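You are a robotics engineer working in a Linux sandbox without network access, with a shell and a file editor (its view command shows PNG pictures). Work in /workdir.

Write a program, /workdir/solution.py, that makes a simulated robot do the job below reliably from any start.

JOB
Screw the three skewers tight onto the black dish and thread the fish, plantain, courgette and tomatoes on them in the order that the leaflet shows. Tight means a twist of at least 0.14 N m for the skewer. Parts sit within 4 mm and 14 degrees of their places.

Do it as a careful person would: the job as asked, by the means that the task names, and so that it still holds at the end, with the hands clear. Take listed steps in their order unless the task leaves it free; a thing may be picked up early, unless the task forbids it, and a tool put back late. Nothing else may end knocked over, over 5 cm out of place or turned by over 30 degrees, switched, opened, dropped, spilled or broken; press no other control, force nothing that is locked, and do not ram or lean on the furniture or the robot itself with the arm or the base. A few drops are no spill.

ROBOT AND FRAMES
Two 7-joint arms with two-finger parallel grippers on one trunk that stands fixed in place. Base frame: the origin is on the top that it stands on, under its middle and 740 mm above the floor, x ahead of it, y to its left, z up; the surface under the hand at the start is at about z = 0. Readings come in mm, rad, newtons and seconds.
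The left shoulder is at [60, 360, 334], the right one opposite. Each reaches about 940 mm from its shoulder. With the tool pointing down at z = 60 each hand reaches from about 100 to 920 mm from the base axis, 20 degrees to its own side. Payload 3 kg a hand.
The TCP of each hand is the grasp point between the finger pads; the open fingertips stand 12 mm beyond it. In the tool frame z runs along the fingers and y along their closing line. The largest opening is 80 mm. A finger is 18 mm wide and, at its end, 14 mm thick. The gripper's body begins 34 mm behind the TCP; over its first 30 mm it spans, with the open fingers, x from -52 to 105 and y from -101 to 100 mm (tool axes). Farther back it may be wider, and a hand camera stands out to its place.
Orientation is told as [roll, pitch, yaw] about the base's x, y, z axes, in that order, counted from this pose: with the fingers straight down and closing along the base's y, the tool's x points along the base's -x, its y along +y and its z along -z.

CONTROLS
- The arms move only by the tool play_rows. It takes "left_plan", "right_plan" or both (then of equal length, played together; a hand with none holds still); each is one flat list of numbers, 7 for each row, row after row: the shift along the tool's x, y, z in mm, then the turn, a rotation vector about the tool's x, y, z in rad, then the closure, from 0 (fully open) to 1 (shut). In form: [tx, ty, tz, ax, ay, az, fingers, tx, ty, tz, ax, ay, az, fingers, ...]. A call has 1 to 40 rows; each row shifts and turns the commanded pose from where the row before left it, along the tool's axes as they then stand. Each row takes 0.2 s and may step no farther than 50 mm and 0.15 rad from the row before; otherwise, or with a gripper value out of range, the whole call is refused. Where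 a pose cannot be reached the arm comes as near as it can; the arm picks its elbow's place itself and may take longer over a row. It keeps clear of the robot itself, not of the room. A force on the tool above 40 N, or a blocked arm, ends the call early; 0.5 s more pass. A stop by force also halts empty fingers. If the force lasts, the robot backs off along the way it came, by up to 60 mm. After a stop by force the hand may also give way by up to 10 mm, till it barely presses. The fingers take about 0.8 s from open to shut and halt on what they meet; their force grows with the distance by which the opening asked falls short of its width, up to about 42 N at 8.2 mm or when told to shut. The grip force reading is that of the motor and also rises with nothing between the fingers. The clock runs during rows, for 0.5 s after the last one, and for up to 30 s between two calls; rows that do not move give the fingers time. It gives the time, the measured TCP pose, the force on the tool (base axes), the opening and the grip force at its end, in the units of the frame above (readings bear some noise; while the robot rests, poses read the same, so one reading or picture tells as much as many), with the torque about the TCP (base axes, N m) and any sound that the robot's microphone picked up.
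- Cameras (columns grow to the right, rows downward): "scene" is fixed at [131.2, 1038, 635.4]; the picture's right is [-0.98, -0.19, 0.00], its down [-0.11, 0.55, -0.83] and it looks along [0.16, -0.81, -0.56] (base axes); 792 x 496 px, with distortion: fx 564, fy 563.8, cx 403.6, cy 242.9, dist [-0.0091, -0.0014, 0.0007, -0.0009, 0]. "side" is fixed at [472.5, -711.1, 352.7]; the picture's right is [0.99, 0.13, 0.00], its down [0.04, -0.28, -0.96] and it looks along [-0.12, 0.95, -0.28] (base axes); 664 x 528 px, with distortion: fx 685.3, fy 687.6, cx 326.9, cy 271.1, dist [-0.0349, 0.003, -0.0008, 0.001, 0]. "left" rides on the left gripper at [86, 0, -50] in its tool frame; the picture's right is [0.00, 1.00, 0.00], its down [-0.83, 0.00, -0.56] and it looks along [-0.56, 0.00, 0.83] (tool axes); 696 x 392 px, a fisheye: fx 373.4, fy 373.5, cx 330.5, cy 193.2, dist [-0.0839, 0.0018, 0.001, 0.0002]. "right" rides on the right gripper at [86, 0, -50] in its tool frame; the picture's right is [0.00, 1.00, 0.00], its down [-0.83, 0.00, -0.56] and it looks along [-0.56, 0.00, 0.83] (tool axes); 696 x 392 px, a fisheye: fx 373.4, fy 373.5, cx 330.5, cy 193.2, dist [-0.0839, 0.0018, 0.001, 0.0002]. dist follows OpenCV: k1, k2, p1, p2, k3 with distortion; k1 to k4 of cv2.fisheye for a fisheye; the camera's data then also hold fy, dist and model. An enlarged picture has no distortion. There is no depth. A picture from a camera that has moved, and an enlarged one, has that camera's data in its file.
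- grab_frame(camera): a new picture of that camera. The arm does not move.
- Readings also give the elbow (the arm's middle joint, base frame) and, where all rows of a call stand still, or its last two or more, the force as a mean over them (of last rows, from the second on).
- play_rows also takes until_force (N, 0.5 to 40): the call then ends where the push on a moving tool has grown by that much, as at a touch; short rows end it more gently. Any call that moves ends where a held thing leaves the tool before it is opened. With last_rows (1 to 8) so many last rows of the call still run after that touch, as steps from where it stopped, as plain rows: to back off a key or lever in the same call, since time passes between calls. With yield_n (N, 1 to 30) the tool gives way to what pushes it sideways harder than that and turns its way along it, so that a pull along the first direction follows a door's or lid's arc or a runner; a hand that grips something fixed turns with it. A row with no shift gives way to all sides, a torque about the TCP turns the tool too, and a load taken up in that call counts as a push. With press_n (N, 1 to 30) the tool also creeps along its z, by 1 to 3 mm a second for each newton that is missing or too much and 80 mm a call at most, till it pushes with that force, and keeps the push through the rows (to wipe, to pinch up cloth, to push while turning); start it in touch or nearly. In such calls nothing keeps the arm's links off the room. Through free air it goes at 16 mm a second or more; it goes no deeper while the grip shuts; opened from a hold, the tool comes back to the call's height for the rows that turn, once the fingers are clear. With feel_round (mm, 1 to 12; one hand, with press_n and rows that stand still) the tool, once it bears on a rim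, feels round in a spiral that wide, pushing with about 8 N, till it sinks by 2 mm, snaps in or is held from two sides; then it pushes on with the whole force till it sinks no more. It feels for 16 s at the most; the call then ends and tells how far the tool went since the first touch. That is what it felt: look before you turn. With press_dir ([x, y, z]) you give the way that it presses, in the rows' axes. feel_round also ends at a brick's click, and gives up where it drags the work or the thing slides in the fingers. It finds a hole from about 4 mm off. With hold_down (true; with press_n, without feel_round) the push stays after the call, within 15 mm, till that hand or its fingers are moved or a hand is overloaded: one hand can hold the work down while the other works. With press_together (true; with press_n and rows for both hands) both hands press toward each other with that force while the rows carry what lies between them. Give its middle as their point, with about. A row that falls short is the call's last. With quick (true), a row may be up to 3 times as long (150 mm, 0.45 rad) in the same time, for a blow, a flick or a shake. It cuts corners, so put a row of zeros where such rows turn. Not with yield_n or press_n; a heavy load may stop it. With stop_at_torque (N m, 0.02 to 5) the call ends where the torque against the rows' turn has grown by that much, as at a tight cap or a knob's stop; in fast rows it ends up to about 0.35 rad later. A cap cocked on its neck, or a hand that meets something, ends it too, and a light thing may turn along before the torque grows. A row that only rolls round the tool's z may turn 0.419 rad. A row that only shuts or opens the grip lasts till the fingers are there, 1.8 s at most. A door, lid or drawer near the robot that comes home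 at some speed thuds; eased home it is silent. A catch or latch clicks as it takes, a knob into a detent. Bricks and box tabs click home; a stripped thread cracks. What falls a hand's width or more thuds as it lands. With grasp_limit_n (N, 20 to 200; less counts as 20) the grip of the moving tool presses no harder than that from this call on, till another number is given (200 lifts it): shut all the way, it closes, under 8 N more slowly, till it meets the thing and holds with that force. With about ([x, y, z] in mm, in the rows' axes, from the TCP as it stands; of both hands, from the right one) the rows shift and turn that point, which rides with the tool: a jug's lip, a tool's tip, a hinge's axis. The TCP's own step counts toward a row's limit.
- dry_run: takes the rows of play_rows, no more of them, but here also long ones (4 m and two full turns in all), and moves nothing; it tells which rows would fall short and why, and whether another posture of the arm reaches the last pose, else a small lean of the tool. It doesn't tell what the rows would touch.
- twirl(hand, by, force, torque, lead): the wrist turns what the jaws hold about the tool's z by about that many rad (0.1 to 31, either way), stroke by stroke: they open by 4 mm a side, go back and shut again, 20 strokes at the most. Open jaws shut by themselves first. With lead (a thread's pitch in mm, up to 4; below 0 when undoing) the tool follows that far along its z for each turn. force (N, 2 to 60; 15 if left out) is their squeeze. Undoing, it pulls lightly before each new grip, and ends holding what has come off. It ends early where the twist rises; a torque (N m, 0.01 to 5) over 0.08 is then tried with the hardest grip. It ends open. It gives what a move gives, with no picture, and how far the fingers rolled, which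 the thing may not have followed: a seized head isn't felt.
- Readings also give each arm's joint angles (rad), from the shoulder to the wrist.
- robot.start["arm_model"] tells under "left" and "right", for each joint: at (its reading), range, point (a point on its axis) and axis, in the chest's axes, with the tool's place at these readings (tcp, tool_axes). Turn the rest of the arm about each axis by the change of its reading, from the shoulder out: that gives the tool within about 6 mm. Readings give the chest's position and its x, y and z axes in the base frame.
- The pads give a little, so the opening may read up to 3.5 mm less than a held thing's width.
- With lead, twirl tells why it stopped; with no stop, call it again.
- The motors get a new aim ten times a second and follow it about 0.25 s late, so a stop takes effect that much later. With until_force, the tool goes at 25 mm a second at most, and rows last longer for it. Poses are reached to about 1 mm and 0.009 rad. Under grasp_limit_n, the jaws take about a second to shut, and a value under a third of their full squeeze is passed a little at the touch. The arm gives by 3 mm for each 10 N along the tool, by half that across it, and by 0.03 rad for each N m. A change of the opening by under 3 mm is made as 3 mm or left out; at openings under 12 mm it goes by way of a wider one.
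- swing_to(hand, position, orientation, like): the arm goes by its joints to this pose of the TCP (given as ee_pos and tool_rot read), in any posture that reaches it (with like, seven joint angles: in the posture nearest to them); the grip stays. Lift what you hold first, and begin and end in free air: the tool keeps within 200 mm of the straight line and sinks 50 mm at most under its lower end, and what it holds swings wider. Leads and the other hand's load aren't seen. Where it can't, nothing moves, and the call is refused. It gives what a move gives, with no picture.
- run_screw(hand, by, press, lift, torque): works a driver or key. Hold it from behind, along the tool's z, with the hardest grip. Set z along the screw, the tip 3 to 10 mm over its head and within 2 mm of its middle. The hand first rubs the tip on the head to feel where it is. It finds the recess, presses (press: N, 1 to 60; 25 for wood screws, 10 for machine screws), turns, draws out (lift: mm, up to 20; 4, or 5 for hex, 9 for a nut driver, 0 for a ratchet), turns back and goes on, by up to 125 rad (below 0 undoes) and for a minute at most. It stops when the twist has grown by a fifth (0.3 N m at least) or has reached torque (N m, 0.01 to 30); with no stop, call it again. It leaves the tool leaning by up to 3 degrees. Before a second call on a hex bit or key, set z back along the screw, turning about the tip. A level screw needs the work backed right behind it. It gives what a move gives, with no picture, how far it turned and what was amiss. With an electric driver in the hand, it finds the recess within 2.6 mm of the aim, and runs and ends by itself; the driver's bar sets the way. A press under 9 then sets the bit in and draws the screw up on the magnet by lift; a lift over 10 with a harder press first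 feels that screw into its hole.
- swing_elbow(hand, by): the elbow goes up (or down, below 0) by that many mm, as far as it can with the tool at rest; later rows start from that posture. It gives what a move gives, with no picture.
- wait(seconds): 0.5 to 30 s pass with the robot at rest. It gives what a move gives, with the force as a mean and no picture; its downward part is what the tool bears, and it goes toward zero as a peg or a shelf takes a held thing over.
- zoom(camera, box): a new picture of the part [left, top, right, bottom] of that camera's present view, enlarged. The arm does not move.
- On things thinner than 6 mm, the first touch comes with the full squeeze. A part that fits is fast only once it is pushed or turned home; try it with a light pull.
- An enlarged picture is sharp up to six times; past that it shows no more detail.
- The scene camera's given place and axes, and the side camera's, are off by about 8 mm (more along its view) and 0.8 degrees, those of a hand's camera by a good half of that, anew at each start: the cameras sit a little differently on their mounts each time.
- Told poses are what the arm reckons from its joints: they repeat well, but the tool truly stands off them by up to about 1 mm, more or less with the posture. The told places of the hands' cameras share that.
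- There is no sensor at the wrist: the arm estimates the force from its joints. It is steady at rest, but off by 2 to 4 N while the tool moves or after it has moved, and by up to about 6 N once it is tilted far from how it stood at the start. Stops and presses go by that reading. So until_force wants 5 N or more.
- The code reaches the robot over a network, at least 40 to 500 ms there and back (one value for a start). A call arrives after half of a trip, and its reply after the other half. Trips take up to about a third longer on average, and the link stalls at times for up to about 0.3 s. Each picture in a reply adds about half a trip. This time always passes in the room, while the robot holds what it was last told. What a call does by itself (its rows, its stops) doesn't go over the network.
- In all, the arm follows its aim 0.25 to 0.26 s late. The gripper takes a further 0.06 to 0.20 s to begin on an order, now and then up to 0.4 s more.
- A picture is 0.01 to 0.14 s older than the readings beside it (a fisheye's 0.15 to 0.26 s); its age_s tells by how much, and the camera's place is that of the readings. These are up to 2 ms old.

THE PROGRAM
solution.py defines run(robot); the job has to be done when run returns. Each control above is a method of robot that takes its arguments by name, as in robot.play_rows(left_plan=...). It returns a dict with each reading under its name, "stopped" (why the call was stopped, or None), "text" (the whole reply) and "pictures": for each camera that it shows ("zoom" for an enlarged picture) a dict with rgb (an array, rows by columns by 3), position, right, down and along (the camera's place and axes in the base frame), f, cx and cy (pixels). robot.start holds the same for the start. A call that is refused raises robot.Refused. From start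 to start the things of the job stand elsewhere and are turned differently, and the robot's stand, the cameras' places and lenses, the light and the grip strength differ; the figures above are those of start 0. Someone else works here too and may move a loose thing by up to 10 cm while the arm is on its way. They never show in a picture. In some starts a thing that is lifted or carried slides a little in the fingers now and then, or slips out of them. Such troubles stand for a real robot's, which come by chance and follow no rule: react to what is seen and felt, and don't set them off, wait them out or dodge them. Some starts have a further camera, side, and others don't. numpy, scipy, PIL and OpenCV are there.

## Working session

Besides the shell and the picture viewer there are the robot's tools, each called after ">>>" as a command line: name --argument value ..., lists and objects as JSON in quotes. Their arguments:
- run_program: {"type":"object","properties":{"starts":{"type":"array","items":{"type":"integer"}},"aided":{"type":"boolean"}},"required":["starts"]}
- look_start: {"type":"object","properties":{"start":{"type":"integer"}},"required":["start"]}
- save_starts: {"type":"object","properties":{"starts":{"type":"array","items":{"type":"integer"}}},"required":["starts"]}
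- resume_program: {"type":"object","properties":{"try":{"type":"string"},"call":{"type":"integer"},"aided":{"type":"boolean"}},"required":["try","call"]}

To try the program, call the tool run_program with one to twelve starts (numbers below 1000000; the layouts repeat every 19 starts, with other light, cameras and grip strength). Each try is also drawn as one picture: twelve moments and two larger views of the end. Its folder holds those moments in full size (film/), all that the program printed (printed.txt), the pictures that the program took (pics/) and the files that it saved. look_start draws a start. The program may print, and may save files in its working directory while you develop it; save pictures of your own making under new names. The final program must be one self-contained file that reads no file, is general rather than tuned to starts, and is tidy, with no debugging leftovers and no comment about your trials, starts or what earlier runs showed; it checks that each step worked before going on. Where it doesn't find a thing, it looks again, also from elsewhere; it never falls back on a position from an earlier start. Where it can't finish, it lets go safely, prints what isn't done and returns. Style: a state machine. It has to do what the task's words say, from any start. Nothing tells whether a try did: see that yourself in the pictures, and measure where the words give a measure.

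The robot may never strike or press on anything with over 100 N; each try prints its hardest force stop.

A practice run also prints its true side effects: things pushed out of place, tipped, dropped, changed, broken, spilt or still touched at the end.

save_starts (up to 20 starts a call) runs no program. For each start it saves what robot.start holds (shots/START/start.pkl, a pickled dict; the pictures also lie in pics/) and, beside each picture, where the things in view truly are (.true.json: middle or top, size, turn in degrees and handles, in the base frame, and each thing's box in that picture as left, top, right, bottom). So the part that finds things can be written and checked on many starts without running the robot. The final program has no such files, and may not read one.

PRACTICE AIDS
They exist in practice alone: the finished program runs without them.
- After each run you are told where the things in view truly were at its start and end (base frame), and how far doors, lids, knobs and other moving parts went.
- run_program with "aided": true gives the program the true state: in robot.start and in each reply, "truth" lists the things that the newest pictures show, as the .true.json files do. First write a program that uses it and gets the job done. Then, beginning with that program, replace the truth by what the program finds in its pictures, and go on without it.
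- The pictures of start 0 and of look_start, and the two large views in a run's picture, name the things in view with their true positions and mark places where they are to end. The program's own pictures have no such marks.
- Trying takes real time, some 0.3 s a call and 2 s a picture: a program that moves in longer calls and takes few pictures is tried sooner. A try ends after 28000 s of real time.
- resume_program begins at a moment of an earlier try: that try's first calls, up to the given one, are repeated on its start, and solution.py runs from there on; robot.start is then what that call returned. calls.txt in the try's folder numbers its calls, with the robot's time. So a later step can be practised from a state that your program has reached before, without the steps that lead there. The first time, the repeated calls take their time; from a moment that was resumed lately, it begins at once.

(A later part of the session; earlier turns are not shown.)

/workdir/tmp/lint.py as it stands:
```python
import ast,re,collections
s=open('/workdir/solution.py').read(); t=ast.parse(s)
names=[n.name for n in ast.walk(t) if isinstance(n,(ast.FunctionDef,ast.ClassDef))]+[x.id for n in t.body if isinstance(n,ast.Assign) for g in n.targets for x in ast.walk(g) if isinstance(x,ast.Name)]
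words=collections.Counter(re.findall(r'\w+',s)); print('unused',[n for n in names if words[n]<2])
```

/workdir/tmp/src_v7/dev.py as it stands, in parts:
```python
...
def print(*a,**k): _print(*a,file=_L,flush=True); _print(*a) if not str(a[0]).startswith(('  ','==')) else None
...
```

>>> resume_program --try "097_start202" --call 755 --aided true

```text
start 202: the program ran to its end; ended at 1191 s after 6 calls; force stops 0; side effects: none; picture: runs/103_start202/film.png
truly, at the start (base frame, mm): skewer dish middle [287.0, -2.0, 15.0], turned -77.0 degrees; plantain slice middle [470.0, 111.0, 11.0], turned -82.0 degrees; fish chunk middle [328.0, 293.0, 25.0], turned -65.0 degrees; courgette slice middle [345.0, -426.0, 9.0], turned 96.0 degrees; cherry tomato middle [507.0, -357.0, 14.0], turned 25.0 degrees; courgette slice middle [189.0, -308.0, 9.0], turned 97.0 degrees; cherry tomato middle [337.0, -252.0, 26.0], turned -37.0 degrees; plantain slice middle [416.0, 415.0, 18.0], turned 122.0 degrees; fish chunk middle [270.0, 436.0, 13.0], turned 173.0 degrees; fish chunk middle [336.0, 390.0, 25.0], turned 1.0 degrees; courgette slice middle [489.0, -281.0, 21.0], turned -142.0 degrees; cherry tomato middle [485.0, 13.0, 14.0], turned -54.0 degrees; plantain slice middle [498.0, -68.0, 11.0], turned -45.0 degrees; skewer middle [295.0, -342.0, 85.0], turned -91.0 degrees; skewer middle [370.0, -343.0, 85.0], turned -91.0 degrees; skewer middle [445.0, -343.0, 85.0], turned -91.0 degrees
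truly, at the end (base frame, mm): skewer dish middle [288.0, 0.0, 15.0], turned -77.0 degrees; plantain slice middle [466.0, 109.0, 11.0], turned -72.0 degrees; fish chunk middle [268.0, 84.0, 70.0], turned -77.0 degrees; courgette slice middle [303.0, -62.0, 70.0], turned 140.0 degrees; cherry tomato middle [301.0, -61.0, 92.0], turned 81.0 degrees; courgette slice middle [269.0, 86.0, 91.0], turned -87.0 degrees; cherry tomato middle [583.0, -161.0, 17.0], turned 36.0 degrees; plantain slice middle [286.0, 11.0, 92.0], turned -153.0 degrees; fish chunk middle [270.0, 436.0, 13.0], turned 173.0 degrees; fish chunk middle [303.0, -62.0, 49.0], turned -84.0 degrees; courgette slice middle [285.0, 12.0, 45.0], turned -67.0 degrees; cherry tomato middle [285.0, 11.0, 67.0], turned -72.0 degrees; plantain slice middle [269.0, 84.0, 47.0], turned -3.0 degrees; skewer middle [302.0, -61.0, 91.0], turned -93.0 degrees; skewer middle [269.0, 85.0, 91.0], turned 87.0 degrees; skewer middle [286.0, 12.0, 91.0], turned -66.0 degrees
wait [([337.0, -252.0, 26.0], -37.0, 0)]
(39.72,) 39.8 0.1 1189.8 [([337.0, -252.0, 26.0], -37.0, 0)]
(39.72, 34.92) 34.9 0.0 1191.1 [([547.0, -172.0, 17.0], -90.0, 41)]
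```

```bash
cd /workdir && cp tmp/clean_v8.py solution.py
```

```text
(no output)
```

```bash
cd /workdir && cat > solution.py <<'EOF'
def run(robot):
    def rows(*openings):
        return robot.play_rows(right_plan=[x for o in openings for x in (0,0,0,0,0,0,1-o/80)],grasp_limit_n=200)
    def where():
        T=robot.grab_frame(camera='right')['truth']; T=T['things'] if isinstance(T,dict) else T
        return [(t['centre'],t['yaw'],t['tilt']) for t in T if 'tomato' in t['name'] and t['centre'][2]<40]
    o=38.42
    while o>29:
        r=rows(o+4.8,o); w=where(); print('%.2f'%o,r['right_opening'],r['right_gripper_force'],w)
        if not w or abs(w[0][0][0]-337)>8 or r['right_gripper_force']>1.2: return
        o-=0.25
EOF
```

```text
(no output)
```

>>> resume_program --try "097_start202" --call 755 --aided true

```text
start 202: the program ran to its end; ended at 1220 s after 46 calls; force stops 0; side effects: grill tomato1 is still touched; picture: runs/104_start202/film.png
truly, at the start (base frame, mm): skewer dish middle [287.0, -2.0, 15.0], turned -77.0 degrees; plantain slice middle [470.0, 111.0, 11.0], turned -82.0 degrees; fish chunk middle [328.0, 293.0, 25.0], turned -65.0 degrees; courgette slice middle [345.0, -426.0, 9.0], turned 96.0 degrees; cherry tomato middle [507.0, -357.0, 14.0], turned 25.0 degrees; courgette slice middle [189.0, -308.0, 9.0], turned 97.0 degrees; cherry tomato middle [337.0, -252.0, 26.0], turned -37.0 degrees; plantain slice middle [416.0, 415.0, 18.0], turned 122.0 degrees; fish chunk middle [270.0, 436.0, 13.0], turned 173.0 degrees; fish chunk middle [336.0, 390.0, 25.0], turned 1.0 degrees; courgette slice middle [489.0, -281.0, 21.0], turned -142.0 degrees; cherry tomato middle [485.0, 13.0, 14.0],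 turned -54.0 degrees; plantain slice middle [498.0, -68.0, 11.0], turned -45.0 degrees; skewer middle [295.0, -342.0, 85.0], turned -91.0 degrees; skewer middle [370.0, -343.0, 85.0], turned -91.0 degrees; skewer middle [445.0, -343.0, 85.0], turned -91.0 degrees
truly, at the end (base frame, mm): skewer dish middle [288.0, 0.0, 15.0], turned -77.0 degrees; plantain slice middle [466.0, 109.0, 11.0], turned -72.0 degrees; fish chunk middle [268.0, 84.0, 70.0], turned -77.0 degrees; courgette slice middle [303.0, -62.0, 70.0], turned 140.0 degrees; cherry tomato middle [301.0, -61.0, 92.0], turned 81.0 degrees; courgette slice middle [269.0, 86.0, 91.0], turned -87.0 degrees; cherry tomato middle [336.0, -252.0, 26.0], turned -36.0 degrees; plantain slice middle [286.0, 11.0, 92.0], turned -153.0 degrees; fish chunk middle [270.0, 436.0, 13.0], turned 173.0 degrees; fish chunk middle [303.0, -62.0, 49.0], turned -84.0 degrees; courgette slice middle [285.0, 12.0, 45.0], turned -67.0 degrees; cherry tomato middle [285.0, 11.0, 67.0], turned -72.0 degrees; plantain slice middle [269.0, 84.0, 47.0], turned -3.0 degrees; skewer middle [302.0, -61.0, 91.0], turned -93.0 degrees; skewer middle [269.0, 85.0, 91.0], turned 87.0 degrees; skewer middle [286.0, 12.0, 91.0], turned -66.0 degrees
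38.42 38.8 0.0 [([337.0, -252.0, 26.0], -37.0, 0)]
38.17 37.8 0.0 [([337.0, -252.0, 26.0], -37.0, 0)]
37.92 37.8 0.2 [([337.0, -252.0, 26.0], -37.0, 0)]
37.67 37.8 0.0 [([337.0, -252.0, 26.0], -37.0, 0)]
37.42 37.8 0.1 [([337.0, -252.0, 26.0], -37.0, 0)]
37.17 36.8 0.0 [([337.0, -252.0, 26.0], -37.0, 0)]
36.92 36.8 0.2 [([337.0, -252.0, 26.0], -37.0, 0)]
36.67 36.8 0.1 [([337.0, -252.0, 26.0], -37.0, 0)]
36.42 36.8 0.1 [([337.0, -252.0, 26.0], -37.0, 0)]
36.17 35.8 0.0 [([337.0, -252.0, 26.0], -37.0, 0)]
35.92 35.8 0.1 [([337.0, -252.0, 26.0], -37.0, 0)]
35.67 35.8 0.1 [([337.0, -252.0, 26.0], -37.0, 0)]
35.42 35.6 0.0 [([337.0, -252.0, 26.0], -37.0, 0)]
35.17 35.6 0.1 [([337.0, -252.0, 26.0], -37.0, 0)]
34.92 34.6 0.1 [([337.0, -252.0, 26.0], -37.0, 0)]
34.67 34.6 0.0 [([337.0, -252.0, 26.0], -37.0, 0)]
34.42 34.6 0.1 [([337.0, -252.0, 26.0], -37.0, 0)]
34.17 34.6 0.0 [([337.0, -252.0, 26.0], -37.0, 0)]
33.92 33.6 0.0 [([336.0, -251.0, 26.0], -37.0, 0)]
33.67 33.6 0.0 [([336.0, -252.0, 26.0], -37.0, 0)]
33.42 33.6 0.0 [([336.0, -251.0, 26.0], -37.0, 0)]
33.17 33.6 0.2 [([336.0, -252.0, 26.0], -36.0, 0)]
32.92 33.2 1.9 [([336.0, -252.0, 26.0], -36.0, 0)]
```

```bash
cd /workdir && cp tmp/clean_v8.py solution.py; cat runs/$(ls runs | tail -1)/printed.txt | tail -0; grep -h "eased" runs/0[678]*/log.txt | awk '$3<33.6 && $3>32.5 {print $4}' | sort -n | awk '{printf "%.1f\n",$1}' | uniq -c | tr '\n' ';'
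```

```text
     17 28.9;     12 29.2;     11 29.3;     10 29.6;      1 29.7;     10 29.9;      9 30.0;      2 30.1;     27 30.3;     21 30.6;     21 30.7;     65 31.0;    111 31.3;     54 31.4;      1 31.5;     37 31.7;     47 32.0;     15 32.1;    134 32.4;     62 32.7;     29 32.8;    275 33.1;
```

```bash
cd /workdir && cat > solution.py <<'EOF'
def run(robot):
    def rows(*openings):
        return robot.play_rows(right_plan=[x for o in openings for x in (0,0,0,0,0,0,1-o/80)],grasp_limit_n=200)
    def where():
        T=robot.grab_frame(camera='right')['truth']; T=T['things'] if isinstance(T,dict) else T
        return [(t['centre'],t['yaw'],t['tilt']) for t in T if 'tomato' in t['name'] and t['centre'][2]<40]
    o=38.42
    while o>33:
        for k in range(3):
            t=rows(47.7)['time']; r=rows(o+4.8,o)
        w=where(); print('%.2f'%o,r['right_opening'],r['right_gripper_force'],'%.1f'%(r['time']-t),w)
        if not w or abs(w[0][0][0]-337)>8 or r['right_gripper_force']>1.2: return
        o-=0.35
EOF
```

```text
(no output)
```

>>> resume_program --try "097_start202" --call 755 --aided true

```text
start 202: the program ran to its end; ended at 1293 s after 112 calls; force stops 0; side effects: grill tomato1 is still touched; picture: runs/105_start202/film.png
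truly, at the start (base frame, mm): skewer dish middle [287.0, -2.0, 15.0], turned -77.0 degrees; plantain slice middle [470.0, 111.0, 11.0], turned -82.0 degrees; fish chunk middle [328.0, 293.0, 25.0], turned -65.0 degrees; courgette slice middle [345.0, -426.0, 9.0], turned 96.0 degrees; cherry tomato middle [507.0, -357.0, 14.0], turned 25.0 degrees; courgette slice middle [189.0, -308.0, 9.0], turned 97.0 degrees; cherry tomato middle [337.0, -252.0, 26.0], turned -37.0 degrees; plantain slice middle [416.0, 415.0, 18.0], turned 122.0 degrees; fish chunk middle [270.0, 436.0, 13.0], turned 173.0 degrees; fish chunk middle [336.0, 390.0, 25.0], turned 1.0 degrees; courgette slice middle [489.0, -281.0, 21.0], turned -142.0 degrees; cherry tomato middle [485.0, 13.0, 14.0], turned -54.0 degrees; plantain slice middle [498.0, -68.0, 11.0], turned -45.0 degrees; skewer middle [295.0, -342.0, 85.0], turned -91.0 degrees; skewer middle [370.0, -343.0, 85.0], turned -91.0 degrees; skewer middle [445.0, -343.0, 85.0], turned -91.0 degrees
truly, at the end (base frame, mm): skewer dish middle [288.0, 0.0, 15.0], turned -77.0 degrees; plantain slice middle [466.0, 109.0, 11.0], turned -72.0 degrees; fish chunk middle [268.0, 84.0, 70.0], turned -77.0 degrees; courgette slice middle [303.0, -62.0, 70.0], turned 140.0 degrees; cherry tomato middle [301.0, -61.0, 92.0], turned 81.0 degrees; courgette slice middle [269.0, 86.0, 91.0], turned -87.0 degrees; cherry tomato middle [337.0, -252.0, 26.0], turned -37.0 degrees; plantain slice middle [286.0, 11.0, 92.0], turned -153.0 degrees; fish chunk middle [270.0, 436.0, 13.0], turned 173.0 degrees; fish chunk middle [303.0, -62.0, 49.0], turned -84.0 degrees; courgette slice middle [285.0, 12.0, 45.0], turned -67.0 degrees; cherry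 tomato middle [285.0, 11.0, 67.0], turned -72.0 degrees; plantain slice middle [269.0, 84.0, 47.0], turned -3.0 degrees; skewer middle [302.0, -61.0, 91.0], turned -93.0 degrees; skewer middle [269.0, 85.0, 91.0], turned 87.0 degrees; skewer middle [286.0, 12.0, 91.0], turned -66.0 degrees
38.42 38.8 0.1 1.1 [([337.0, -252.0, 26.0], -37.0, 0)]
38.07 37.8 0.1 1.1 [([337.0, -252.0, 26.0], -37.0, 0)]
37.72 37.8 0.0 1.2 [([337.0, -252.0, 26.0], -37.0, 0)]
37.37 37.7 0.0 1.1 [([337.0, -252.0, 26.0], -37.0, 0)]
37.02 36.5 0.0 1.2 [([337.0, -252.0, 26.0], -37.0, 0)]
36.67 36.5 0.1 1.4 [([337.0, -252.0, 26.0], -37.0, 0)]
36.32 36.5 0.0 1.2 [([337.0, -252.0, 26.0], -37.0, 0)]
35.97 35.6 0.1 1.2 [([337.0, -252.0, 26.0], -37.0, 0)]
35.62 35.6 0.0 1.1 [([337.0, -252.0, 26.0], -37.0, 0)]
35.27 35.6 0.0 1.2 [([337.0, -252.0, 26.0], -37.0, 0)]
34.92 34.6 0.2 1.2 [([337.0, -252.0, 26.0], -37.0, 0)]
34.57 34.6 0.2 1.6 [([337.0, -252.0, 26.0], -37.0, 0)]
34.22 34.6 0.2 1.1 [([337.0, -252.0, 26.0], -37.0, 0)]
33.87 33.6 0.1 1.2 [([337.0, -252.0, 26.0], -37.0, 0)]
33.52 33.6 0.1 1.2 [([337.0, -252.0, 26.0], -37.0, 0)]
33.17 33.6 0.0 1.3 [([337.0, -252.0, 26.0], -37.0, 0)]
```

```bash
cd /workdir && cp tmp/clean_v8.py solution.py
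```

```text
(no output)
```

```bash
cd /workdir && cat > tmp/head_t.py <<'EOF'
def run(robot):
    def rows(*openings):
        return robot.play_rows(right_plan=[x for o in openings for x in (0,0,0,0,0,0,1-o/80)],grasp_limit_n=200)
    def where():
        T=robot.grab_frame(camera='right')['truth']; T=T['things'] if isinstance(T,dict) else T
        return [(t['centre'],t['yaw'],t['tilt']) for t in T if 'tomato' in t['name'] and t['centre'][2]<40]
EOF
cp tmp/head_t.py solution.py; cat >> solution.py <<'EOF'
    robot.wait(seconds=25)
    r=rows(39.72,34.92); print(r['right_opening'],r['right_gripper_force'],r['time'],where())
EOF
```

```text
(no output)
```

>>> resume_program --try "097_start202" --call 755 --aided true

```text
start 202: the program ran to its end; ended at 1213 s after 3 calls; force stops 0; side effects: none; picture: runs/106_start202/film.png
truly, at the start (base frame, mm): skewer dish middle [287.0, -2.0, 15.0], turned -77.0 degrees; plantain slice middle [470.0, 111.0, 11.0], turned -82.0 degrees; fish chunk middle [328.0, 293.0, 25.0], turned -65.0 degrees; courgette slice middle [345.0, -426.0, 9.0], turned 96.0 degrees; cherry tomato middle [507.0, -357.0, 14.0], turned 25.0 degrees; courgette slice middle [189.0, -308.0, 9.0], turned 97.0 degrees; cherry tomato middle [337.0, -252.0, 26.0], turned -37.0 degrees; plantain slice middle [416.0, 415.0, 18.0], turned 122.0 degrees; fish chunk middle [270.0, 436.0, 13.0], turned 173.0 degrees; fish chunk middle [336.0, 390.0, 25.0], turned 1.0 degrees; courgette slice middle [489.0, -281.0, 21.0], turned -142.0 degrees; cherry tomato middle [485.0, 13.0, 14.0], turned -54.0 degrees; plantain slice middle [498.0, -68.0, 11.0], turned -45.0 degrees; skewer middle [295.0, -342.0, 85.0],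 turned -91.0 degrees; skewer middle [370.0, -343.0, 85.0], turned -91.0 degrees; skewer middle [445.0, -343.0, 85.0], turned -91.0 degrees
truly, at the end (base frame, mm): skewer dish middle [288.0, 0.0, 15.0], turned -77.0 degrees; plantain slice middle [466.0, 109.0, 11.0], turned -72.0 degrees; fish chunk middle [268.0, 84.0, 70.0], turned -77.0 degrees; courgette slice middle [303.0, -62.0, 70.0], turned 140.0 degrees; cherry tomato middle [301.0, -61.0, 92.0], turned 81.0 degrees; courgette slice middle [269.0, 86.0, 91.0], turned -87.0 degrees; cherry tomato middle [337.0, -252.0, 26.0], turned -37.0 degrees; plantain slice middle [286.0, 11.0, 92.0], turned -153.0 degrees; fish chunk middle [270.0, 436.0, 13.0], turned 173.0 degrees; fish chunk middle [303.0, -62.0, 49.0], turned -84.0 degrees; courgette slice middle [285.0, 12.0, 45.0], turned -67.0 degrees; cherry tomato middle [285.0, 11.0, 67.0], turned -72.0 degrees; plantain slice middle [269.0, 84.0, 47.0], turned -3.0 degrees; skewer middle [302.0, -61.0, 91.0], turned -93.0 degrees; skewer middle [269.0, 85.0, 91.0], turned 87.0 degrees; skewer middle [286.0, 12.0, 91.0], turned -66.0 degrees
34.9 0.1 1213.1 [([337.0, -252.0, 26.0], -37.0, 0)]
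```

```bash
cd /workdir && cp tmp/head_t.py solution.py; cat >> solution.py <<'EOF'
    for o in (37.92,36.92,35.92,34.92,34.67,34.42,34.17,33.92,33.67,33.42,33.17,32.92,32.67,32.42):
        r=rows(o+4.8,o); w=where(); print(o,r['right_opening'],r['right_gripper_force'],r['time'],w)
        if not w or abs(w[0][0][0]-337)>8 or r['right_gripper_force']>1.2: return
EOF
```

```text
(no output)
```

>>> resume_program --try "097_start202" --call 755 --aided true

```text
start 202: the program ran to its end; ended at 1204 s after 24 calls; force stops 0; side effects: grill tomato1 is still touched; picture: runs/107_start202/film.png
truly, at the start (base frame, mm): skewer dish middle [287.0, -2.0, 15.0], turned -77.0 degrees; plantain slice middle [470.0, 111.0, 11.0], turned -82.0 degrees; fish chunk middle [328.0, 293.0, 25.0], turned -65.0 degrees; courgette slice middle [345.0, -426.0, 9.0], turned 96.0 degrees; cherry tomato middle [507.0, -357.0, 14.0], turned 25.0 degrees; courgette slice middle [189.0, -308.0, 9.0], turned 97.0 degrees; cherry tomato middle [337.0, -252.0, 26.0], turned -37.0 degrees; plantain slice middle [416.0, 415.0, 18.0], turned 122.0 degrees; fish chunk middle [270.0, 436.0, 13.0], turned 173.0 degrees; fish chunk middle [336.0, 390.0, 25.0], turned 1.0 degrees; courgette slice middle [489.0, -281.0, 21.0], turned -142.0 degrees; cherry tomato middle [485.0, 13.0, 14.0], turned -54.0 degrees; plantain slice middle [498.0, -68.0, 11.0], turned -45.0 degrees; skewer middle [295.0, -342.0, 85.0], turned -91.0 degrees; skewer middle [370.0, -343.0, 85.0], turned -91.0 degrees; skewer middle [445.0, -343.0, 85.0], turned -91.0 degrees
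truly, at the end (base frame, mm): skewer dish middle [288.0, 0.0, 15.0], turned -77.0 degrees; plantain slice middle [466.0, 109.0, 11.0], turned -72.0 degrees; fish chunk middle [268.0, 84.0, 70.0], turned -77.0 degrees; courgette slice middle [303.0, -62.0, 70.0], turned 140.0 degrees; cherry tomato middle [301.0, -61.0, 92.0], turned 81.0 degrees; courgette slice middle [269.0, 86.0, 91.0], turned -87.0 degrees; cherry tomato middle [337.0, -251.0, 26.0], turned -36.0 degrees; plantain slice middle [286.0, 11.0, 92.0], turned -153.0 degrees; fish chunk middle [270.0, 436.0, 13.0], turned 173.0 degrees; fish chunk middle [303.0, -62.0, 49.0], turned -84.0 degrees; courgette slice middle [285.0, 12.0, 45.0], turned -67.0 degrees; cherry tomato middle [285.0, 11.0, 67.0], turned -72.0 degrees; plantain slice middle [269.0, 84.0, 47.0], turned -3.0 degrees; skewer middle [302.0, -61.0, 91.0], turned -93.0 degrees; skewer middle [269.0, 85.0, 91.0], turned 87.0 degrees; skewer middle [286.0, 12.0, 91.0], turned -66.0 degrees
37.92 37.8 0.0 1187.1 [([337.0, -252.0, 26.0], -37.0, 0)]
36.92 36.5 0.0 1188.6 [([337.0, -252.0, 26.0], -37.0, 0)]
35.92 35.6 0.2 1190.2 [([337.0, -252.0, 26.0], -37.0, 0)]
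34.92 34.6 0.0 1191.7 [([337.0, -252.0, 26.0], -37.0, 0)]
34.67 34.6 0.1 1193.2 [([337.0, -252.0, 26.0], -37.0, 0)]
34.42 34.6 0.0 1195.0 [([337.0, -252.0, 26.0], -37.0, 0)]
34.17 34.6 0.2 1196.5 [([337.0, -252.0, 26.0], -37.0, 0)]
33.92 33.6 0.5 1198.0 [([336.0, -251.0, 26.0], -36.0, 0)]
33.67 33.6 0.1 1199.4 [([336.0, -251.0, 26.0], -36.0, 0)]
33.42 33.6 0.0 1200.8 [([336.0, -251.0, 26.0], -36.0, 0)]
33.17 33.6 0.1 1202.3 [([336.0, -251.0, 26.0], -36.0, 0)]
32.92 33.3 1.7 1203.8 [([337.0, -251.0, 26.0], -36.0, 0)]
```

```bash
cd /workdir && cp tmp/clean_v8.py solution.py
```

```text
(no output)
```

```bash
cd /workdir && cmp solution.py tmp/clean_v8.py && wc -l solution.py && python tmp/lint.py
```

```text
2128 solution.py
unused []
```

>>> run_program --starts '[209,210,211,212,213]'

```text
start 209: the program ran to its end; ended at 1327 s after 826 calls; force stops 0; side effects: none; picture: runs/108_start209/film.png
truly, at the start (base frame, mm): skewer dish middle [351.0, 189.0, 15.0], turned -87.0 degrees; plantain slice middle [210.0, 182.0, 11.0], turned -20.0 degrees; fish chunk middle [332.0, 566.0, 25.0], turned -36.0 degrees; courgette slice middle [547.0, -142.0, 9.0], turned 56.0 degrees; cherry tomato middle [177.0, -16.0, 14.0], turned -35.0 degrees; courgette slice middle [250.0, -138.0, 9.0], turned 88.0 degrees; cherry tomato middle [476.0, 126.0, 14.0], turned -15.0 degrees; plantain slice middle [180.0, 246.0, 11.0], turned 16.0 degrees; fish chunk middle [225.0, 442.0, 25.0], turned -53.0 degrees; fish chunk middle [210.0, 583.0, 25.0], turned -78.0 degrees; courgette slice middle [516.0, 60.0, 9.0], turned 60.0 degrees; cherry tomato middle [455.0, 185.0, 14.0], turned 117.0 degrees; plantain slice middle [388.0, 398.0,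 23.0], turned -11.0 degrees; skewer middle [321.0, -184.0, 85.0], turned -85.0 degrees; skewer middle [396.0, -178.0, 85.0], turned -85.0 degrees; skewer middle [471.0, -172.0, 85.0], turned -85.0 degrees
truly, at the end (base frame, mm): skewer dish middle [352.0, 188.0, 15.0], turned -87.0 degrees; plantain slice middle [350.0, 200.0, 92.0], turned -15.0 degrees; fish chunk middle [355.0, 125.0, 49.0], turned -90.0 degrees; courgette slice middle [347.0, 275.0, 91.0], turned 101.0 degrees; cherry tomato middle [346.0, 275.0, 113.0], turned 38.0 degrees; courgette slice middle [356.0, 125.0, 70.0], turned 38.0 degrees; cherry tomato middle [356.0, 125.0, 92.0], turned -89.0 degrees; plantain slice middle [355.0, 126.0, 117.0], turned -15.0 degrees; fish chunk middle [351.0, 200.0, 115.0], turned -88.0 degrees; fish chunk middle [347.0, 275.0, 70.0], turned -92.0 degrees; courgette slice middle [352.0, 200.0, 45.0], turned 57.0 degrees; cherry tomato middle [352.0, 200.0, 67.0], turned -19.0 degrees; plantain slice middle [347.0, 276.0, 47.0], turned -87.0 degrees; skewer middle [351.0, 200.0, 91.0], turned -53.0 degrees; skewer middle [347.0, 275.0, 91.0], turned 67.0 degrees; skewer middle [355.0, 125.0, 91.0], turned -53.0 degrees

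start 210: the program ran to its end; ended at 1457 s after 837 calls; force stops 0; side effects: none; picture: runs/108_start210/film.png
truly, at the start (base frame, mm): skewer dish middle [260.0, -7.0, 15.0], turned 157.0 degrees; plantain slice middle [484.0, 221.0, 23.0], turned 71.0 degrees; fish chunk middle [184.0, 207.0, 13.0], turned -98.0 degrees; courgette slice middle [525.0, -290.0, 9.0], turned -115.0 degrees; cherry tomato middle [247.0, -211.0, 26.0], turned -142.0 degrees; courgette slice middle [509.0, 3.0, 9.0], turned -75.0 degrees; cherry tomato middle [442.0, -146.0, 15.0], turned -174.0 degrees; plantain slice middle [224.0, 368.0, 18.0], turned 147.0 degrees; fish chunk middle [385.0, 330.0, 25.0], turned -97.0 degrees; fish chunk middle [443.0, 79.0, 13.0], turned -16.0 degrees; courgette slice middle [395.0, -429.0, 9.0], turned 52.0 degrees; cherry tomato middle [467.0, -435.0, 14.0], turned 138.0 degrees; plantain slice middle [262.0, 180.0, 20.0], turned -42.0 degrees; skewer middle [279.0, -331.0, 85.0], turned -92.0 degrees; skewer middle [354.0, -333.0, 85.0], turned -92.0 degrees; skewer middle [429.0, -336.0, 85.0], turned -92.0 degrees
truly, at the end (base frame, mm): skewer dish middle [261.0, -7.0, 15.0], turned 156.0 degrees; plantain slice middle [272.0, -11.0, 92.0], turned 13.0 degrees; fish chunk middle [341.0, -42.0, 70.0], turned 164.0 degrees; courgette slice middle [204.0, 19.0, 70.0], turned -25.0 degrees; cherry tomato middle [273.0, -11.0, 67.0], turned -106.0 degrees; courgette slice middle [272.0, -11.0, 45.0], turned -43.0 degrees; cherry tomato middle [204.0, 19.0, 92.0], turned 179.0 degrees; plantain slice middle [204.0, 19.0, 117.0], turned 157.0 degrees; fish chunk middle [273.0, -12.0, 115.0], turned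 153.0 degrees; fish chunk middle [204.0, 19.0, 49.0], turned 156.0 degrees; courgette slice middle [341.0, -41.0, 91.0], turned 104.0 degrees; cherry tomato middle [340.0, -41.0, 113.0], turned -166.0 degrees; plantain slice middle [341.0, -41.0, 47.0], turned -133.0 degrees; skewer middle [203.0, 19.0, 91.0], turned 38.0 degrees; skewer middle [341.0, -42.0, 91.0], turned -40.0 degrees; skewer middle [272.0, -12.0, 91.0], turned -54.0 degrees

start 211: the program ran to its end; ended at 1583 s after 965 calls; force stops 0; side effects: none; picture: runs/108_start211/film.png
truly, at the start (base frame, mm): skewer dish middle [355.0, -92.0, 15.0], turned -89.0 degrees; plantain slice middle [459.0, 296.0, 11.0], turned 58.0 degrees; fish chunk middle [329.0, 205.0, 25.0], turned -153.0 degrees; courgette slice middle [427.0, -544.0, 9.0], turned 116.0 degrees; cherry tomato middle [487.0, -375.0, 26.0], turned 80.0 degrees; courgette slice middle [186.0, -401.0, 9.0], turned -113.0 degrees; cherry tomato middle [498.0, -488.0, 14.0], turned -172.0 degrees; plantain slice middle [526.0, -137.0, 11.0], turned 52.0 degrees; fish chunk middle [481.0, 37.0, 17.0], turned 20.0 degrees; fish chunk middle [456.0, -81.0, 13.0], turned 154.0 degrees; courgette slice middle [227.0, -103.0, 9.0], turned 160.0 degrees; cherry tomato middle [503.0, -230.0, 14.0], turned 117.0 degrees; plantain slice middle [228.0, -18.0, 11.0], turned -52.0 degrees; skewer middle [285.0, -455.0, 85.0], turned -99.0 degrees; skewer middle [359.0, -467.0, 85.0], turned -99.0 degrees; skewer middle [433.0, -479.0, 85.0], turned -99.0 degrees
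truly, at the end (base frame, mm): skewer dish middle [359.0, -87.0, 15.0], turned -90.0 degrees; plantain slice middle [358.0, 0.0, 47.0], turned -167.0 degrees; fish chunk middle [359.0, -74.0, 115.0], turned -91.0 degrees; courgette slice middle [360.0, -150.0, 70.0], turned -128.0 degrees; cherry tomato middle [359.0, -75.0, 67.0], turned 128.0 degrees; courgette slice middle [359.0, 0.0, 91.0], turned 46.0 degrees; cherry tomato middle [359.0, 0.0, 113.0], turned -116.0 degrees; plantain slice middle [360.0, -149.0, 117.0], turned 123.0 degrees; fish chunk middle [359.0, 0.0, 70.0], turned 91.0 degrees; fish chunk middle [360.0, -150.0, 49.0], turned -92.0 degrees; courgette slice middle [358.0, -75.0, 45.0], turned 150.0 degrees; cherry tomato middle [359.0, -150.0, 92.0], turned 143.0 degrees; plantain slice middle [359.0, -74.0, 92.0], turned -84.0 degrees; skewer middle [360.0, -150.0, 91.0], turned -68.0 degrees; skewer middle [358.0, 0.0, 91.0], turned -25.0 degrees; skewer middle [359.0, -75.0, 91.0], turned -25.0 degrees
pick: stopped in row 4 (right hand): the held thing left the tool; the commanded pose is now the measured one
inspect: the plantain is not on its post

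start 212: the program ran to its end; ended at 1631 s after 1029 calls; force stops 0; side effects: none; picture: runs/108_start212/film.png
truly, at the start (base frame, mm): skewer dish middle [233.0, -106.0, 15.0], turned -89.0 degrees; plantain slice middle [370.0, 160.0, 23.0], turned -148.0 degrees; fish chunk middle [491.0, 10.0, 13.0], turned 55.0 degrees; courgette slice middle [431.0, -183.0, 15.0], turned 179.0 degrees; cherry tomato middle [194.0, -394.0, 14.0], turned -76.0 degrees; courgette slice middle [449.0, -75.0, 9.0], turned -37.0 degrees; cherry tomato middle [522.0, -468.0, 14.0], turned 45.0 degrees; plantain slice middle [316.0, 300.0, 11.0], turned -52.0 degrees; fish chunk middle [180.0, 57.0, 17.0], turned 175.0 degrees; fish chunk middle [146.0, 223.0, 13.0], turned 128.0 degrees; courgette slice middle [575.0, -294.0, 16.0], turned -169.0 degrees; cherry tomato middle [522.0, -142.0, 14.0], turned -86.0 degrees; plantain slice middle [225.0, 317.0, 11.0], turned -115.0 degrees; skewer middle [374.0, -384.0, 85.0], turned -84.0 degrees; skewer middle [449.0, -376.0, 85.0], turned -84.0 degrees; skewer middle [524.0, -368.0, 85.0], turned -84.0 degrees
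truly, at the end (base frame, mm): skewer dish middle [233.0, -106.0, 15.0], turned -89.0 degrees; plantain slice middle [232.0, -19.0, 47.0], turned -164.0 degrees; fish chunk middle [234.0, -169.0, 49.0], turned -94.0 degrees; courgette slice middle [234.0, -168.0, 70.0], turned 177.0 degrees; cherry tomato middle [231.0, -19.0, 113.0], turned 75.0 degrees; courgette slice middle [233.0, -93.0, 45.0], turned -33.0 degrees; cherry tomato middle [233.0, -169.0, 92.0], turned -73.0 degrees; plantain slice middle [233.0, -93.0, 92.0], turned 56.0 degrees; fish chunk middle [232.0, -19.0, 70.0], turned 93.0 degrees; fish chunk middle [233.0, -93.0, 115.0], turned -90.0 degrees; courgette slice middle [232.0, -18.0, 91.0], turned 33.0 degrees; cherry tomato middle [233.0, -93.0, 67.0], turned -53.0 degrees; plantain slice middle [234.0, -168.0, 117.0], turned -161.0 degrees; skewer middle [234.0, -168.0, 91.0], turned -37.0 degrees; skewer middle [232.0, -18.0, 91.0], turned -109.0 degrees; skewer middle [233.0, -93.0, 91.0], turned -9.0 degrees
carry: the fish has slipped out of the fingers
inspect: the fish is not on its post

start 213: the program ran to its end; ended at 1543 s after 916 calls; force stops 0; side effects: none; picture: runs/108_start213/film.png
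truly, at the start (base frame, mm): skewer dish middle [191.0, 86.0, 15.0], turned -3.0 degrees; plantain slice middle [206.0, 261.0, 11.0], turned -108.0 degrees; fish chunk middle [321.0, 277.0, 25.0], turned -85.0 degrees; courgette slice middle [273.0, -341.0, 9.0], turned 156.0 degrees; cherry tomato middle [192.0, -48.0, 14.0], turned 111.0 degrees; courgette slice middle [404.0, -11.0, 9.0], turned 3.0 degrees; cherry tomato middle [408.0, -198.0, 26.0], turned -86.0 degrees; plantain slice middle [406.0, 186.0, 11.0], turned 122.0 degrees; fish chunk middle [425.0, 430.0, 25.0], turned 82.0 degrees; fish chunk middle [502.0, 139.0, 13.0], turned -41.0 degrees; courgette slice middle [463.0, 68.0, 9.0], turned -133.0 degrees; cherry tomato middle [397.0, 74.0, 14.0], turned 87.0 degrees; plantain slice middle [320.0, 508.0, 11.0], turned -162.0 degrees; skewer middle [368.0, -241.0, 85.0], turned -99.0 degrees; skewer middle [442.0, -253.0, 85.0], turned -99.0 degrees; skewer middle [516.0, -266.0, 85.0], turned -99.0 degrees
truly, at the end (base frame, mm): skewer dish middle [193.0, 81.0, 15.0], turned -4.0 degrees; plantain slice middle [106.0, 86.0, 47.0], turned 69.0 degrees; fish chunk middle [180.0, 82.0, 115.0], turned -5.0 degrees; courgette slice middle [107.0, 87.0, 91.0], turned -117.0 degrees; cherry tomato middle [180.0, 82.0, 67.0], turned 133.0 degrees; courgette slice middle [180.0, 83.0, 45.0], turned -9.0 degrees; cherry tomato middle [106.0, 86.0, 113.0], turned -57.0 degrees; plantain slice middle [181.0, 83.0, 92.0], turned 68.0 degrees; fish chunk middle [105.0, 87.0, 70.0], turned -5.0 degrees; fish chunk middle [256.0, 77.0, 49.0], turned -6.0 degrees; courgette slice middle [256.0, 78.0, 70.0], turned -152.0 degrees; cherry tomato middle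 [255.0, 78.0, 92.0], turned 98.0 degrees; plantain slice middle [256.0, 78.0, 117.0], turned 139.0 degrees; skewer middle [256.0, 77.0, 91.0], turned -60.0 degrees; skewer middle [106.0, 87.0, 91.0], turned -29.0 degrees; skewer middle [181.0, 82.0, 91.0], turned -59.0 degrees
```

>>> run_program --starts '[219,220,221,222,223]'

```text
start 219: the program ran to its end; ended at 1644 s after 927 calls; force stops 0; side effects: none; picture: runs/109_start219/film.png
truly, at the start (base frame, mm): skewer dish middle [395.0, -107.0, 15.0], turned -5.0 degrees; plantain slice middle [433.0, 270.0, 11.0], turned -128.0 degrees; fish chunk middle [267.0, 65.0, 25.0], turned 20.0 degrees; courgette slice middle [384.0, -233.0, 9.0], turned -13.0 degrees; cherry tomato middle [180.0, -404.0, 14.0], turned -114.0 degrees; courgette slice middle [469.0, -494.0, 9.0], turned 125.0 degrees; cherry tomato middle [503.0, -328.0, 14.0], turned 168.0 degrees; plantain slice middle [254.0, 312.0, 11.0], turned -109.0 degrees; fish chunk middle [433.0, 179.0, 25.0], turned -146.0 degrees; fish chunk middle [343.0, 120.0, 25.0], turned 11.0 degrees; courgette slice middle [525.0, -266.0, 9.0], turned -112.0 degrees; cherry tomato middle [367.0, -535.0, 14.0], turned -133.0 degrees; plantain slice middle [193.0, 238.0, 11.0], turned -166.0 degrees; skewer middle [241.0, -455.0, 85.0], turned -90.0 degrees; skewer middle [316.0, -456.0, 85.0], turned -90.0 degrees; skewer middle [391.0, -456.0, 85.0], turned -90.0 degrees
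truly, at the end (base frame, mm): skewer dish middle [395.0, -109.0, 15.0], turned -5.0 degrees; plantain slice middle [382.0, -107.0, 92.0], turned -77.0 degrees; fish chunk middle [308.0, -101.0, 70.0], turned 0.0 degrees; courgette slice middle [383.0, -108.0, 45.0], turned -29.0 degrees; cherry tomato middle [309.0, -100.0, 113.0], turned -30.0 degrees; courgette slice middle [458.0, -115.0, 70.0], turned 167.0 degrees; cherry tomato middle [382.0, -107.0, 67.0], turned 179.0 degrees; plantain slice middle [457.0, -115.0, 117.0], turned -78.0 degrees; fish chunk middle [382.0, -107.0, 115.0], turned -6.0 degrees; fish chunk middle [457.0, -115.0, 49.0], turned -10.0 degrees; courgette slice middle [309.0, -100.0, 91.0], turned -89.0 degrees; cherry tomato middle [458.0, -114.0, 92.0], turned -51.0 degrees; plantain slice middle [309.0, -100.0, 47.0], turned 60.0 degrees; skewer middle [308.0, -101.0, 91.0], turned 31.0 degrees; skewer middle [383.0, -108.0, 91.0], turned -43.0 degrees; skewer middle [457.0, -115.0, 91.0], turned -39.0 degrees
pick: stopped in row 4 (right hand): the held thing left the tool; the commanded pose is now the measured one
inspect: the skewer is not on its post

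start 220: the program ran to its end; ended at 1539 s after 993 calls; force stops 0; side effects: none; picture: runs/109_start220/film.png
truly, at the start (base frame, mm): skewer dish middle [327.0, -14.0, 15.0], turned -85.0 degrees; plantain slice middle [192.0, -64.0, 11.0], turned 29.0 degrees; fish chunk middle [335.0, 257.0, 25.0], turned -30.0 degrees; courgette slice middle [327.0, -242.0, 21.0], turned 84.0 degrees; cherry tomato middle [193.0, -163.0, 14.0], turned 0.0 degrees; courgette slice middle [186.0, -252.0, 9.0], turned -61.0 degrees; cherry tomato middle [521.0, -238.0, 14.0], turned -39.0 degrees; plantain slice middle [187.0, 33.0, 11.0], turned -147.0 degrees; fish chunk middle [218.0, 382.0, 13.0], turned 29.0 degrees; fish chunk middle [342.0, 394.0, 13.0], turned 5.0 degrees; courgette slice middle [210.0, -403.0, 9.0], turned -2.0 degrees; cherry tomato middle [489.0, -102.0, 14.0], turned 118.0 degrees; plantain slice middle [491.0, 162.0, 17.0], turned 53.0 degrees; skewer middle [269.0, -351.0, 85.0], turned -86.0 degrees; skewer middle [344.0, -346.0, 85.0], turned -86.0 degrees; skewer middle [419.0, -341.0, 85.0], turned -86.0 degrees
truly, at the end (base frame, mm): skewer dish middle [329.0, -13.0, 15.0], turned -86.0 degrees; plantain slice middle [333.0, -74.0, 117.0], turned 58.0 degrees; fish chunk middle [333.0, -75.0, 49.0], turned -87.0 degrees; courgette slice middle [328.0, 0.0, 45.0], turned 151.0 degrees; cherry tomato middle [328.0, 1.0, 67.0], turned 11.0 degrees; courgette slice middle [332.0, -75.0, 70.0], turned -97.0 degrees; cherry tomato middle [323.0, 74.0, 113.0], turned 18.0 degrees; plantain slice middle [323.0, 74.0, 47.0], turned -151.0 degrees; fish chunk middle [328.0, 0.0, 115.0], turned -87.0 degrees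; fish chunk middle [323.0, 75.0, 70.0], turned -90.0 degrees; courgette slice middle [323.0, 75.0, 91.0], turned 177.0 degrees; cherry tomato middle [334.0, -76.0, 92.0], turned 104.0 degrees; plantain slice middle [328.0, -1.0, 92.0], turned -12.0 degrees; skewer middle [333.0, -75.0, 91.0], turned -97.0 degrees; skewer middle [323.0, 74.0, 91.0], turned 82.0 degrees; skewer middle [328.0, 0.0, 91.0], turned -23.0 degrees
carry: the fish has slipped out of the fingers
inspect: the fish is not on its post

start 221: the program ran to its end; ended at 1393 s after 879 calls; force stops 0; side effects: none; picture: runs/109_start221/film.png
truly, at the start (base frame, mm): skewer dish middle [287.0, -2.0, 15.0], turned -77.0 degrees; plantain slice middle [470.0, 111.0, 11.0], turned -82.0 degrees; fish chunk middle [328.0, 293.0, 25.0], turned -65.0 degrees; courgette slice middle [345.0, -426.0, 9.0], turned 96.0 degrees; cherry tomato middle [507.0, -357.0, 14.0], turned 25.0 degrees; courgette slice middle [189.0, -308.0, 9.0], turned 97.0 degrees; cherry tomato middle [337.0, -252.0, 26.0], turned -37.0 degrees; plantain slice middle [416.0, 415.0, 18.0], turned 122.0 degrees; fish chunk middle [270.0, 436.0, 13.0], turned 173.0 degrees; fish chunk middle [336.0, 390.0, 25.0], turned 1.0 degrees; courgette slice middle [489.0, -281.0, 21.0], turned -142.0 degrees; cherry tomato middle [485.0, 13.0, 14.0], turned -54.0 degrees; plantain slice middle [498.0, -68.0, 11.0], turned -45.0 degrees; skewer middle [295.0, -342.0, 85.0], turned -91.0 degrees; skewer middle [370.0, -343.0, 85.0], turned -91.0 degrees; skewer middle [445.0, -343.0, 85.0], turned -91.0 degrees
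truly, at the end (base frame, mm): skewer dish middle [287.0, -2.0, 15.0], turned -77.0 degrees; plantain slice middle [285.0, 9.0, 92.0], turned 69.0 degrees; fish chunk middle [268.0, 83.0, 70.0], turned -74.0 degrees; courgette slice middle [302.0, -63.0, 70.0], turned 141.0 degrees; cherry tomato middle [302.0, -63.0, 92.0], turned 80.0 degrees; courgette slice middle [268.0, 83.0, 91.0], turned -113.0 degrees; cherry tomato middle [269.0, 82.0, 113.0], turned 28.0 degrees; plantain slice middle [268.0, 82.0, 47.0], turned -157.0 degrees; fish chunk middle [284.0, 9.0, 115.0], turned -77.0 degrees; fish chunk middle [301.0, -63.0, 49.0], turned -78.0 degrees; courgette slice middle [284.0, 10.0, 45.0], turned -66.0 degrees; cherry tomato middle [284.0, 10.0, 67.0], turned -49.0 degrees; plantain slice middle [301.0, -64.0, 117.0], turned -6.0 degrees; skewer middle [301.0, -63.0, 91.0], turned -107.0 degrees; skewer middle [268.0, 83.0, 91.0], turned 88.0 degrees; skewer middle [285.0, 10.0, 91.0], turned -19.0 degrees
carry: stopped (right hand): the held thing left the tool; the commanded pose is now the measured one
inspect: the plantain is not on its post

start 222: the program ran to its end; ended at 2061 s after 1401 calls; force stops 0; side effects: none; picture: runs/109_start222/film.png
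truly, at the start (base frame, mm): skewer dish middle [335.0, 188.0, 15.0], turned -90.0 degrees; plantain slice middle [222.0, 345.0, 11.0], turned -75.0 degrees; fish chunk middle [225.0, 266.0, 13.0], turned 64.0 degrees; courgette slice middle [371.0, -35.0, 21.0], turned 136.0 degrees; cherry tomato middle [524.0, 79.0, 14.0], turned 117.0 degrees; courgette slice middle [361.0, -207.0, 9.0], turned 90.0 degrees; cherry tomato middle [190.0, -21.0, 14.0], turned -114.0 degrees; plantain slice middle [187.0, 417.0, 11.0], turned 112.0 degrees; fish chunk middle [422.0, 353.0, 18.0], turned -168.0 degrees; fish chunk middle [494.0, 502.0, 19.0], turned 7.0 degrees; courgette slice middle [448.0, 285.0, 9.0], turned 139.0 degrees; cherry tomato middle [185.0, -165.0, 14.0], turned 172.0 degrees; plantain slice middle [203.0, 567.0, 11.0], turned 116.0 degrees; skewer middle [280.0, -145.0, 85.0], turned -90.0 degrees; skewer middle [355.0, -145.0, 85.0], turned -90.0 degrees; skewer middle [430.0, -145.0, 85.0], turned -90.0 degrees
truly, at the end (base frame, mm): skewer dish middle [338.0, 185.0, 15.0], turned -91.0 degrees; plantain slice middle [339.0, 198.0, 92.0], turned -90.0 degrees; fish chunk middle [337.0, 124.0, 49.0], turned -99.0 degrees; courgette slice middle [338.0, 198.0, 45.0], turned 150.0 degrees; cherry tomato middle [338.0, 198.0, 67.0], turned 145.0 degrees; courgette slice middle [339.0, 272.0, 91.0], turned 23.0 degrees; cherry tomato middle [336.0, 123.0, 92.0], turned 66.0 degrees; plantain slice middle [337.0, 122.0, 117.0], turned -24.0 degrees; fish chunk middle [339.0, 272.0, 70.0], turned -99.0 degrees; fish chunk middle [337.0, 198.0, 115.0], turned -88.0 degrees; courgette slice middle [336.0, 123.0, 70.0], turned 110.0 degrees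; cherry tomato middle [127.0, -301.0, 14.0], turned 132.0 degrees; plantain slice middle [339.0, 272.0, 47.0], turned 129.0 degrees; skewer middle [339.0, 273.0, 91.0], turned 56.0 degrees; skewer middle [338.0, 198.0, 91.0], turned -63.0 degrees; skewer middle [337.0, 123.0, 91.0], turned -72.0 degrees
pick: stopped in row 5 (left hand): the held thing left the tool; the commanded pose is now the measured one
inspect: the skewer is not on its post
align: the tomato has slipped out of the fingers
inspect: the tomato is not on its post
pick: stopped in row 5 (left hand): the held thing left the tool; the commanded pose is now the measured one
inspect: the courgette is not on its post
pick: stopped in row 1 (left hand): the held thing left the tool; the commanded pose is now the measured one
inspect: the plantain is not on its post
carry: the tomato has slipped out of the fingers
inspect: the tomato is not on its post
make_room: there is no way to the tomato
make_room: there is no way to the tomato
make_room: there is no way to the tomato
make_room: there is no way to the tomato
make_room: there is no way to the tomato
make_room: there is no way to the tomato
make_room: there is no way to the tomato
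make_room: there is no way to the tomato
make_room: there is no way to the tomato
make_room: there is no way to the tomato
Not done: skewer 1 lacks tomato.

start 223: the program ran to its end; ended at 1541 s after 846 calls; force stops 0; side effects: none; picture: runs/109_start223/film.png
truly, at the start (base frame, mm): skewer dish middle [308.0, -52.0, 15.0], turned -73.0 degrees; plantain slice middle [189.0, 312.0, 11.0], turned 77.0 degrees; fish chunk middle [405.0, 272.0, 25.0], turned 7.0 degrees; courgette slice middle [191.0, -244.0, 9.0], turned 18.0 degrees; cherry tomato middle [353.0, -474.0, 14.0], turned 34.0 degrees; courgette slice middle [192.0, -427.0, 9.0], turned -162.0 degrees; cherry tomato middle [442.0, -6.0, 14.0], turned -52.0 degrees; plantain slice middle [496.0, 224.0, 16.0], turned -91.0 degrees; fish chunk middle [185.0, 137.0, 13.0], turned 109.0 degrees; fish chunk middle [328.0, 358.0, 13.0], turned -37.0 degrees; courgette slice middle [526.0, -19.0, 9.0], turned 120.0 degrees; cherry tomato middle [511.0, -343.0, 14.0], turned 69.0 degrees; plantain slice middle [338.0, 189.0, 23.0], turned 134.0 degrees; skewer middle [280.0, -395.0, 85.0], turned -90.0 degrees; skewer middle [355.0, -395.0, 85.0], turned -90.0 degrees; skewer middle [430.0, -395.0, 85.0], turned -90.0 degrees
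truly, at the end (base frame, mm): skewer dish middle [309.0, -52.0, 15.0], turned -74.0 degrees; plantain slice middle [327.0, -111.0, 117.0], turned 70.0 degrees; fish chunk middle [285.0, 32.0, 70.0], turned -72.0 degrees; courgette slice middle [327.0, -111.0, 70.0], turned -112.0 degrees; cherry tomato middle [285.0, 31.0, 113.0], turned 170.0 degrees; courgette slice middle [285.0, 33.0, 91.0], turned 48.0 degrees; cherry tomato middle [305.0, -40.0, 67.0], turned -44.0 degrees; plantain slice middle [306.0, -40.0, 92.0], turned 69.0 degrees; fish chunk middle [327.0, -112.0, 49.0], turned -65.0 degrees; fish chunk middle [306.0, -40.0, 115.0], turned -76.0 degrees; courgette slice middle [306.0, -40.0, 45.0], turned 127.0 degrees; cherry tomato middle [327.0, -111.0, 92.0], turned 115.0 degrees; plantain slice middle [285.0, 31.0, 47.0], turned 146.0 degrees; skewer middle [327.0, -112.0, 91.0], turned -76.0 degrees; skewer middle [285.0, 32.0, 91.0], turned -28.0 degrees; skewer middle [306.0, -40.0, 91.0], turned -32.0 degrees
```

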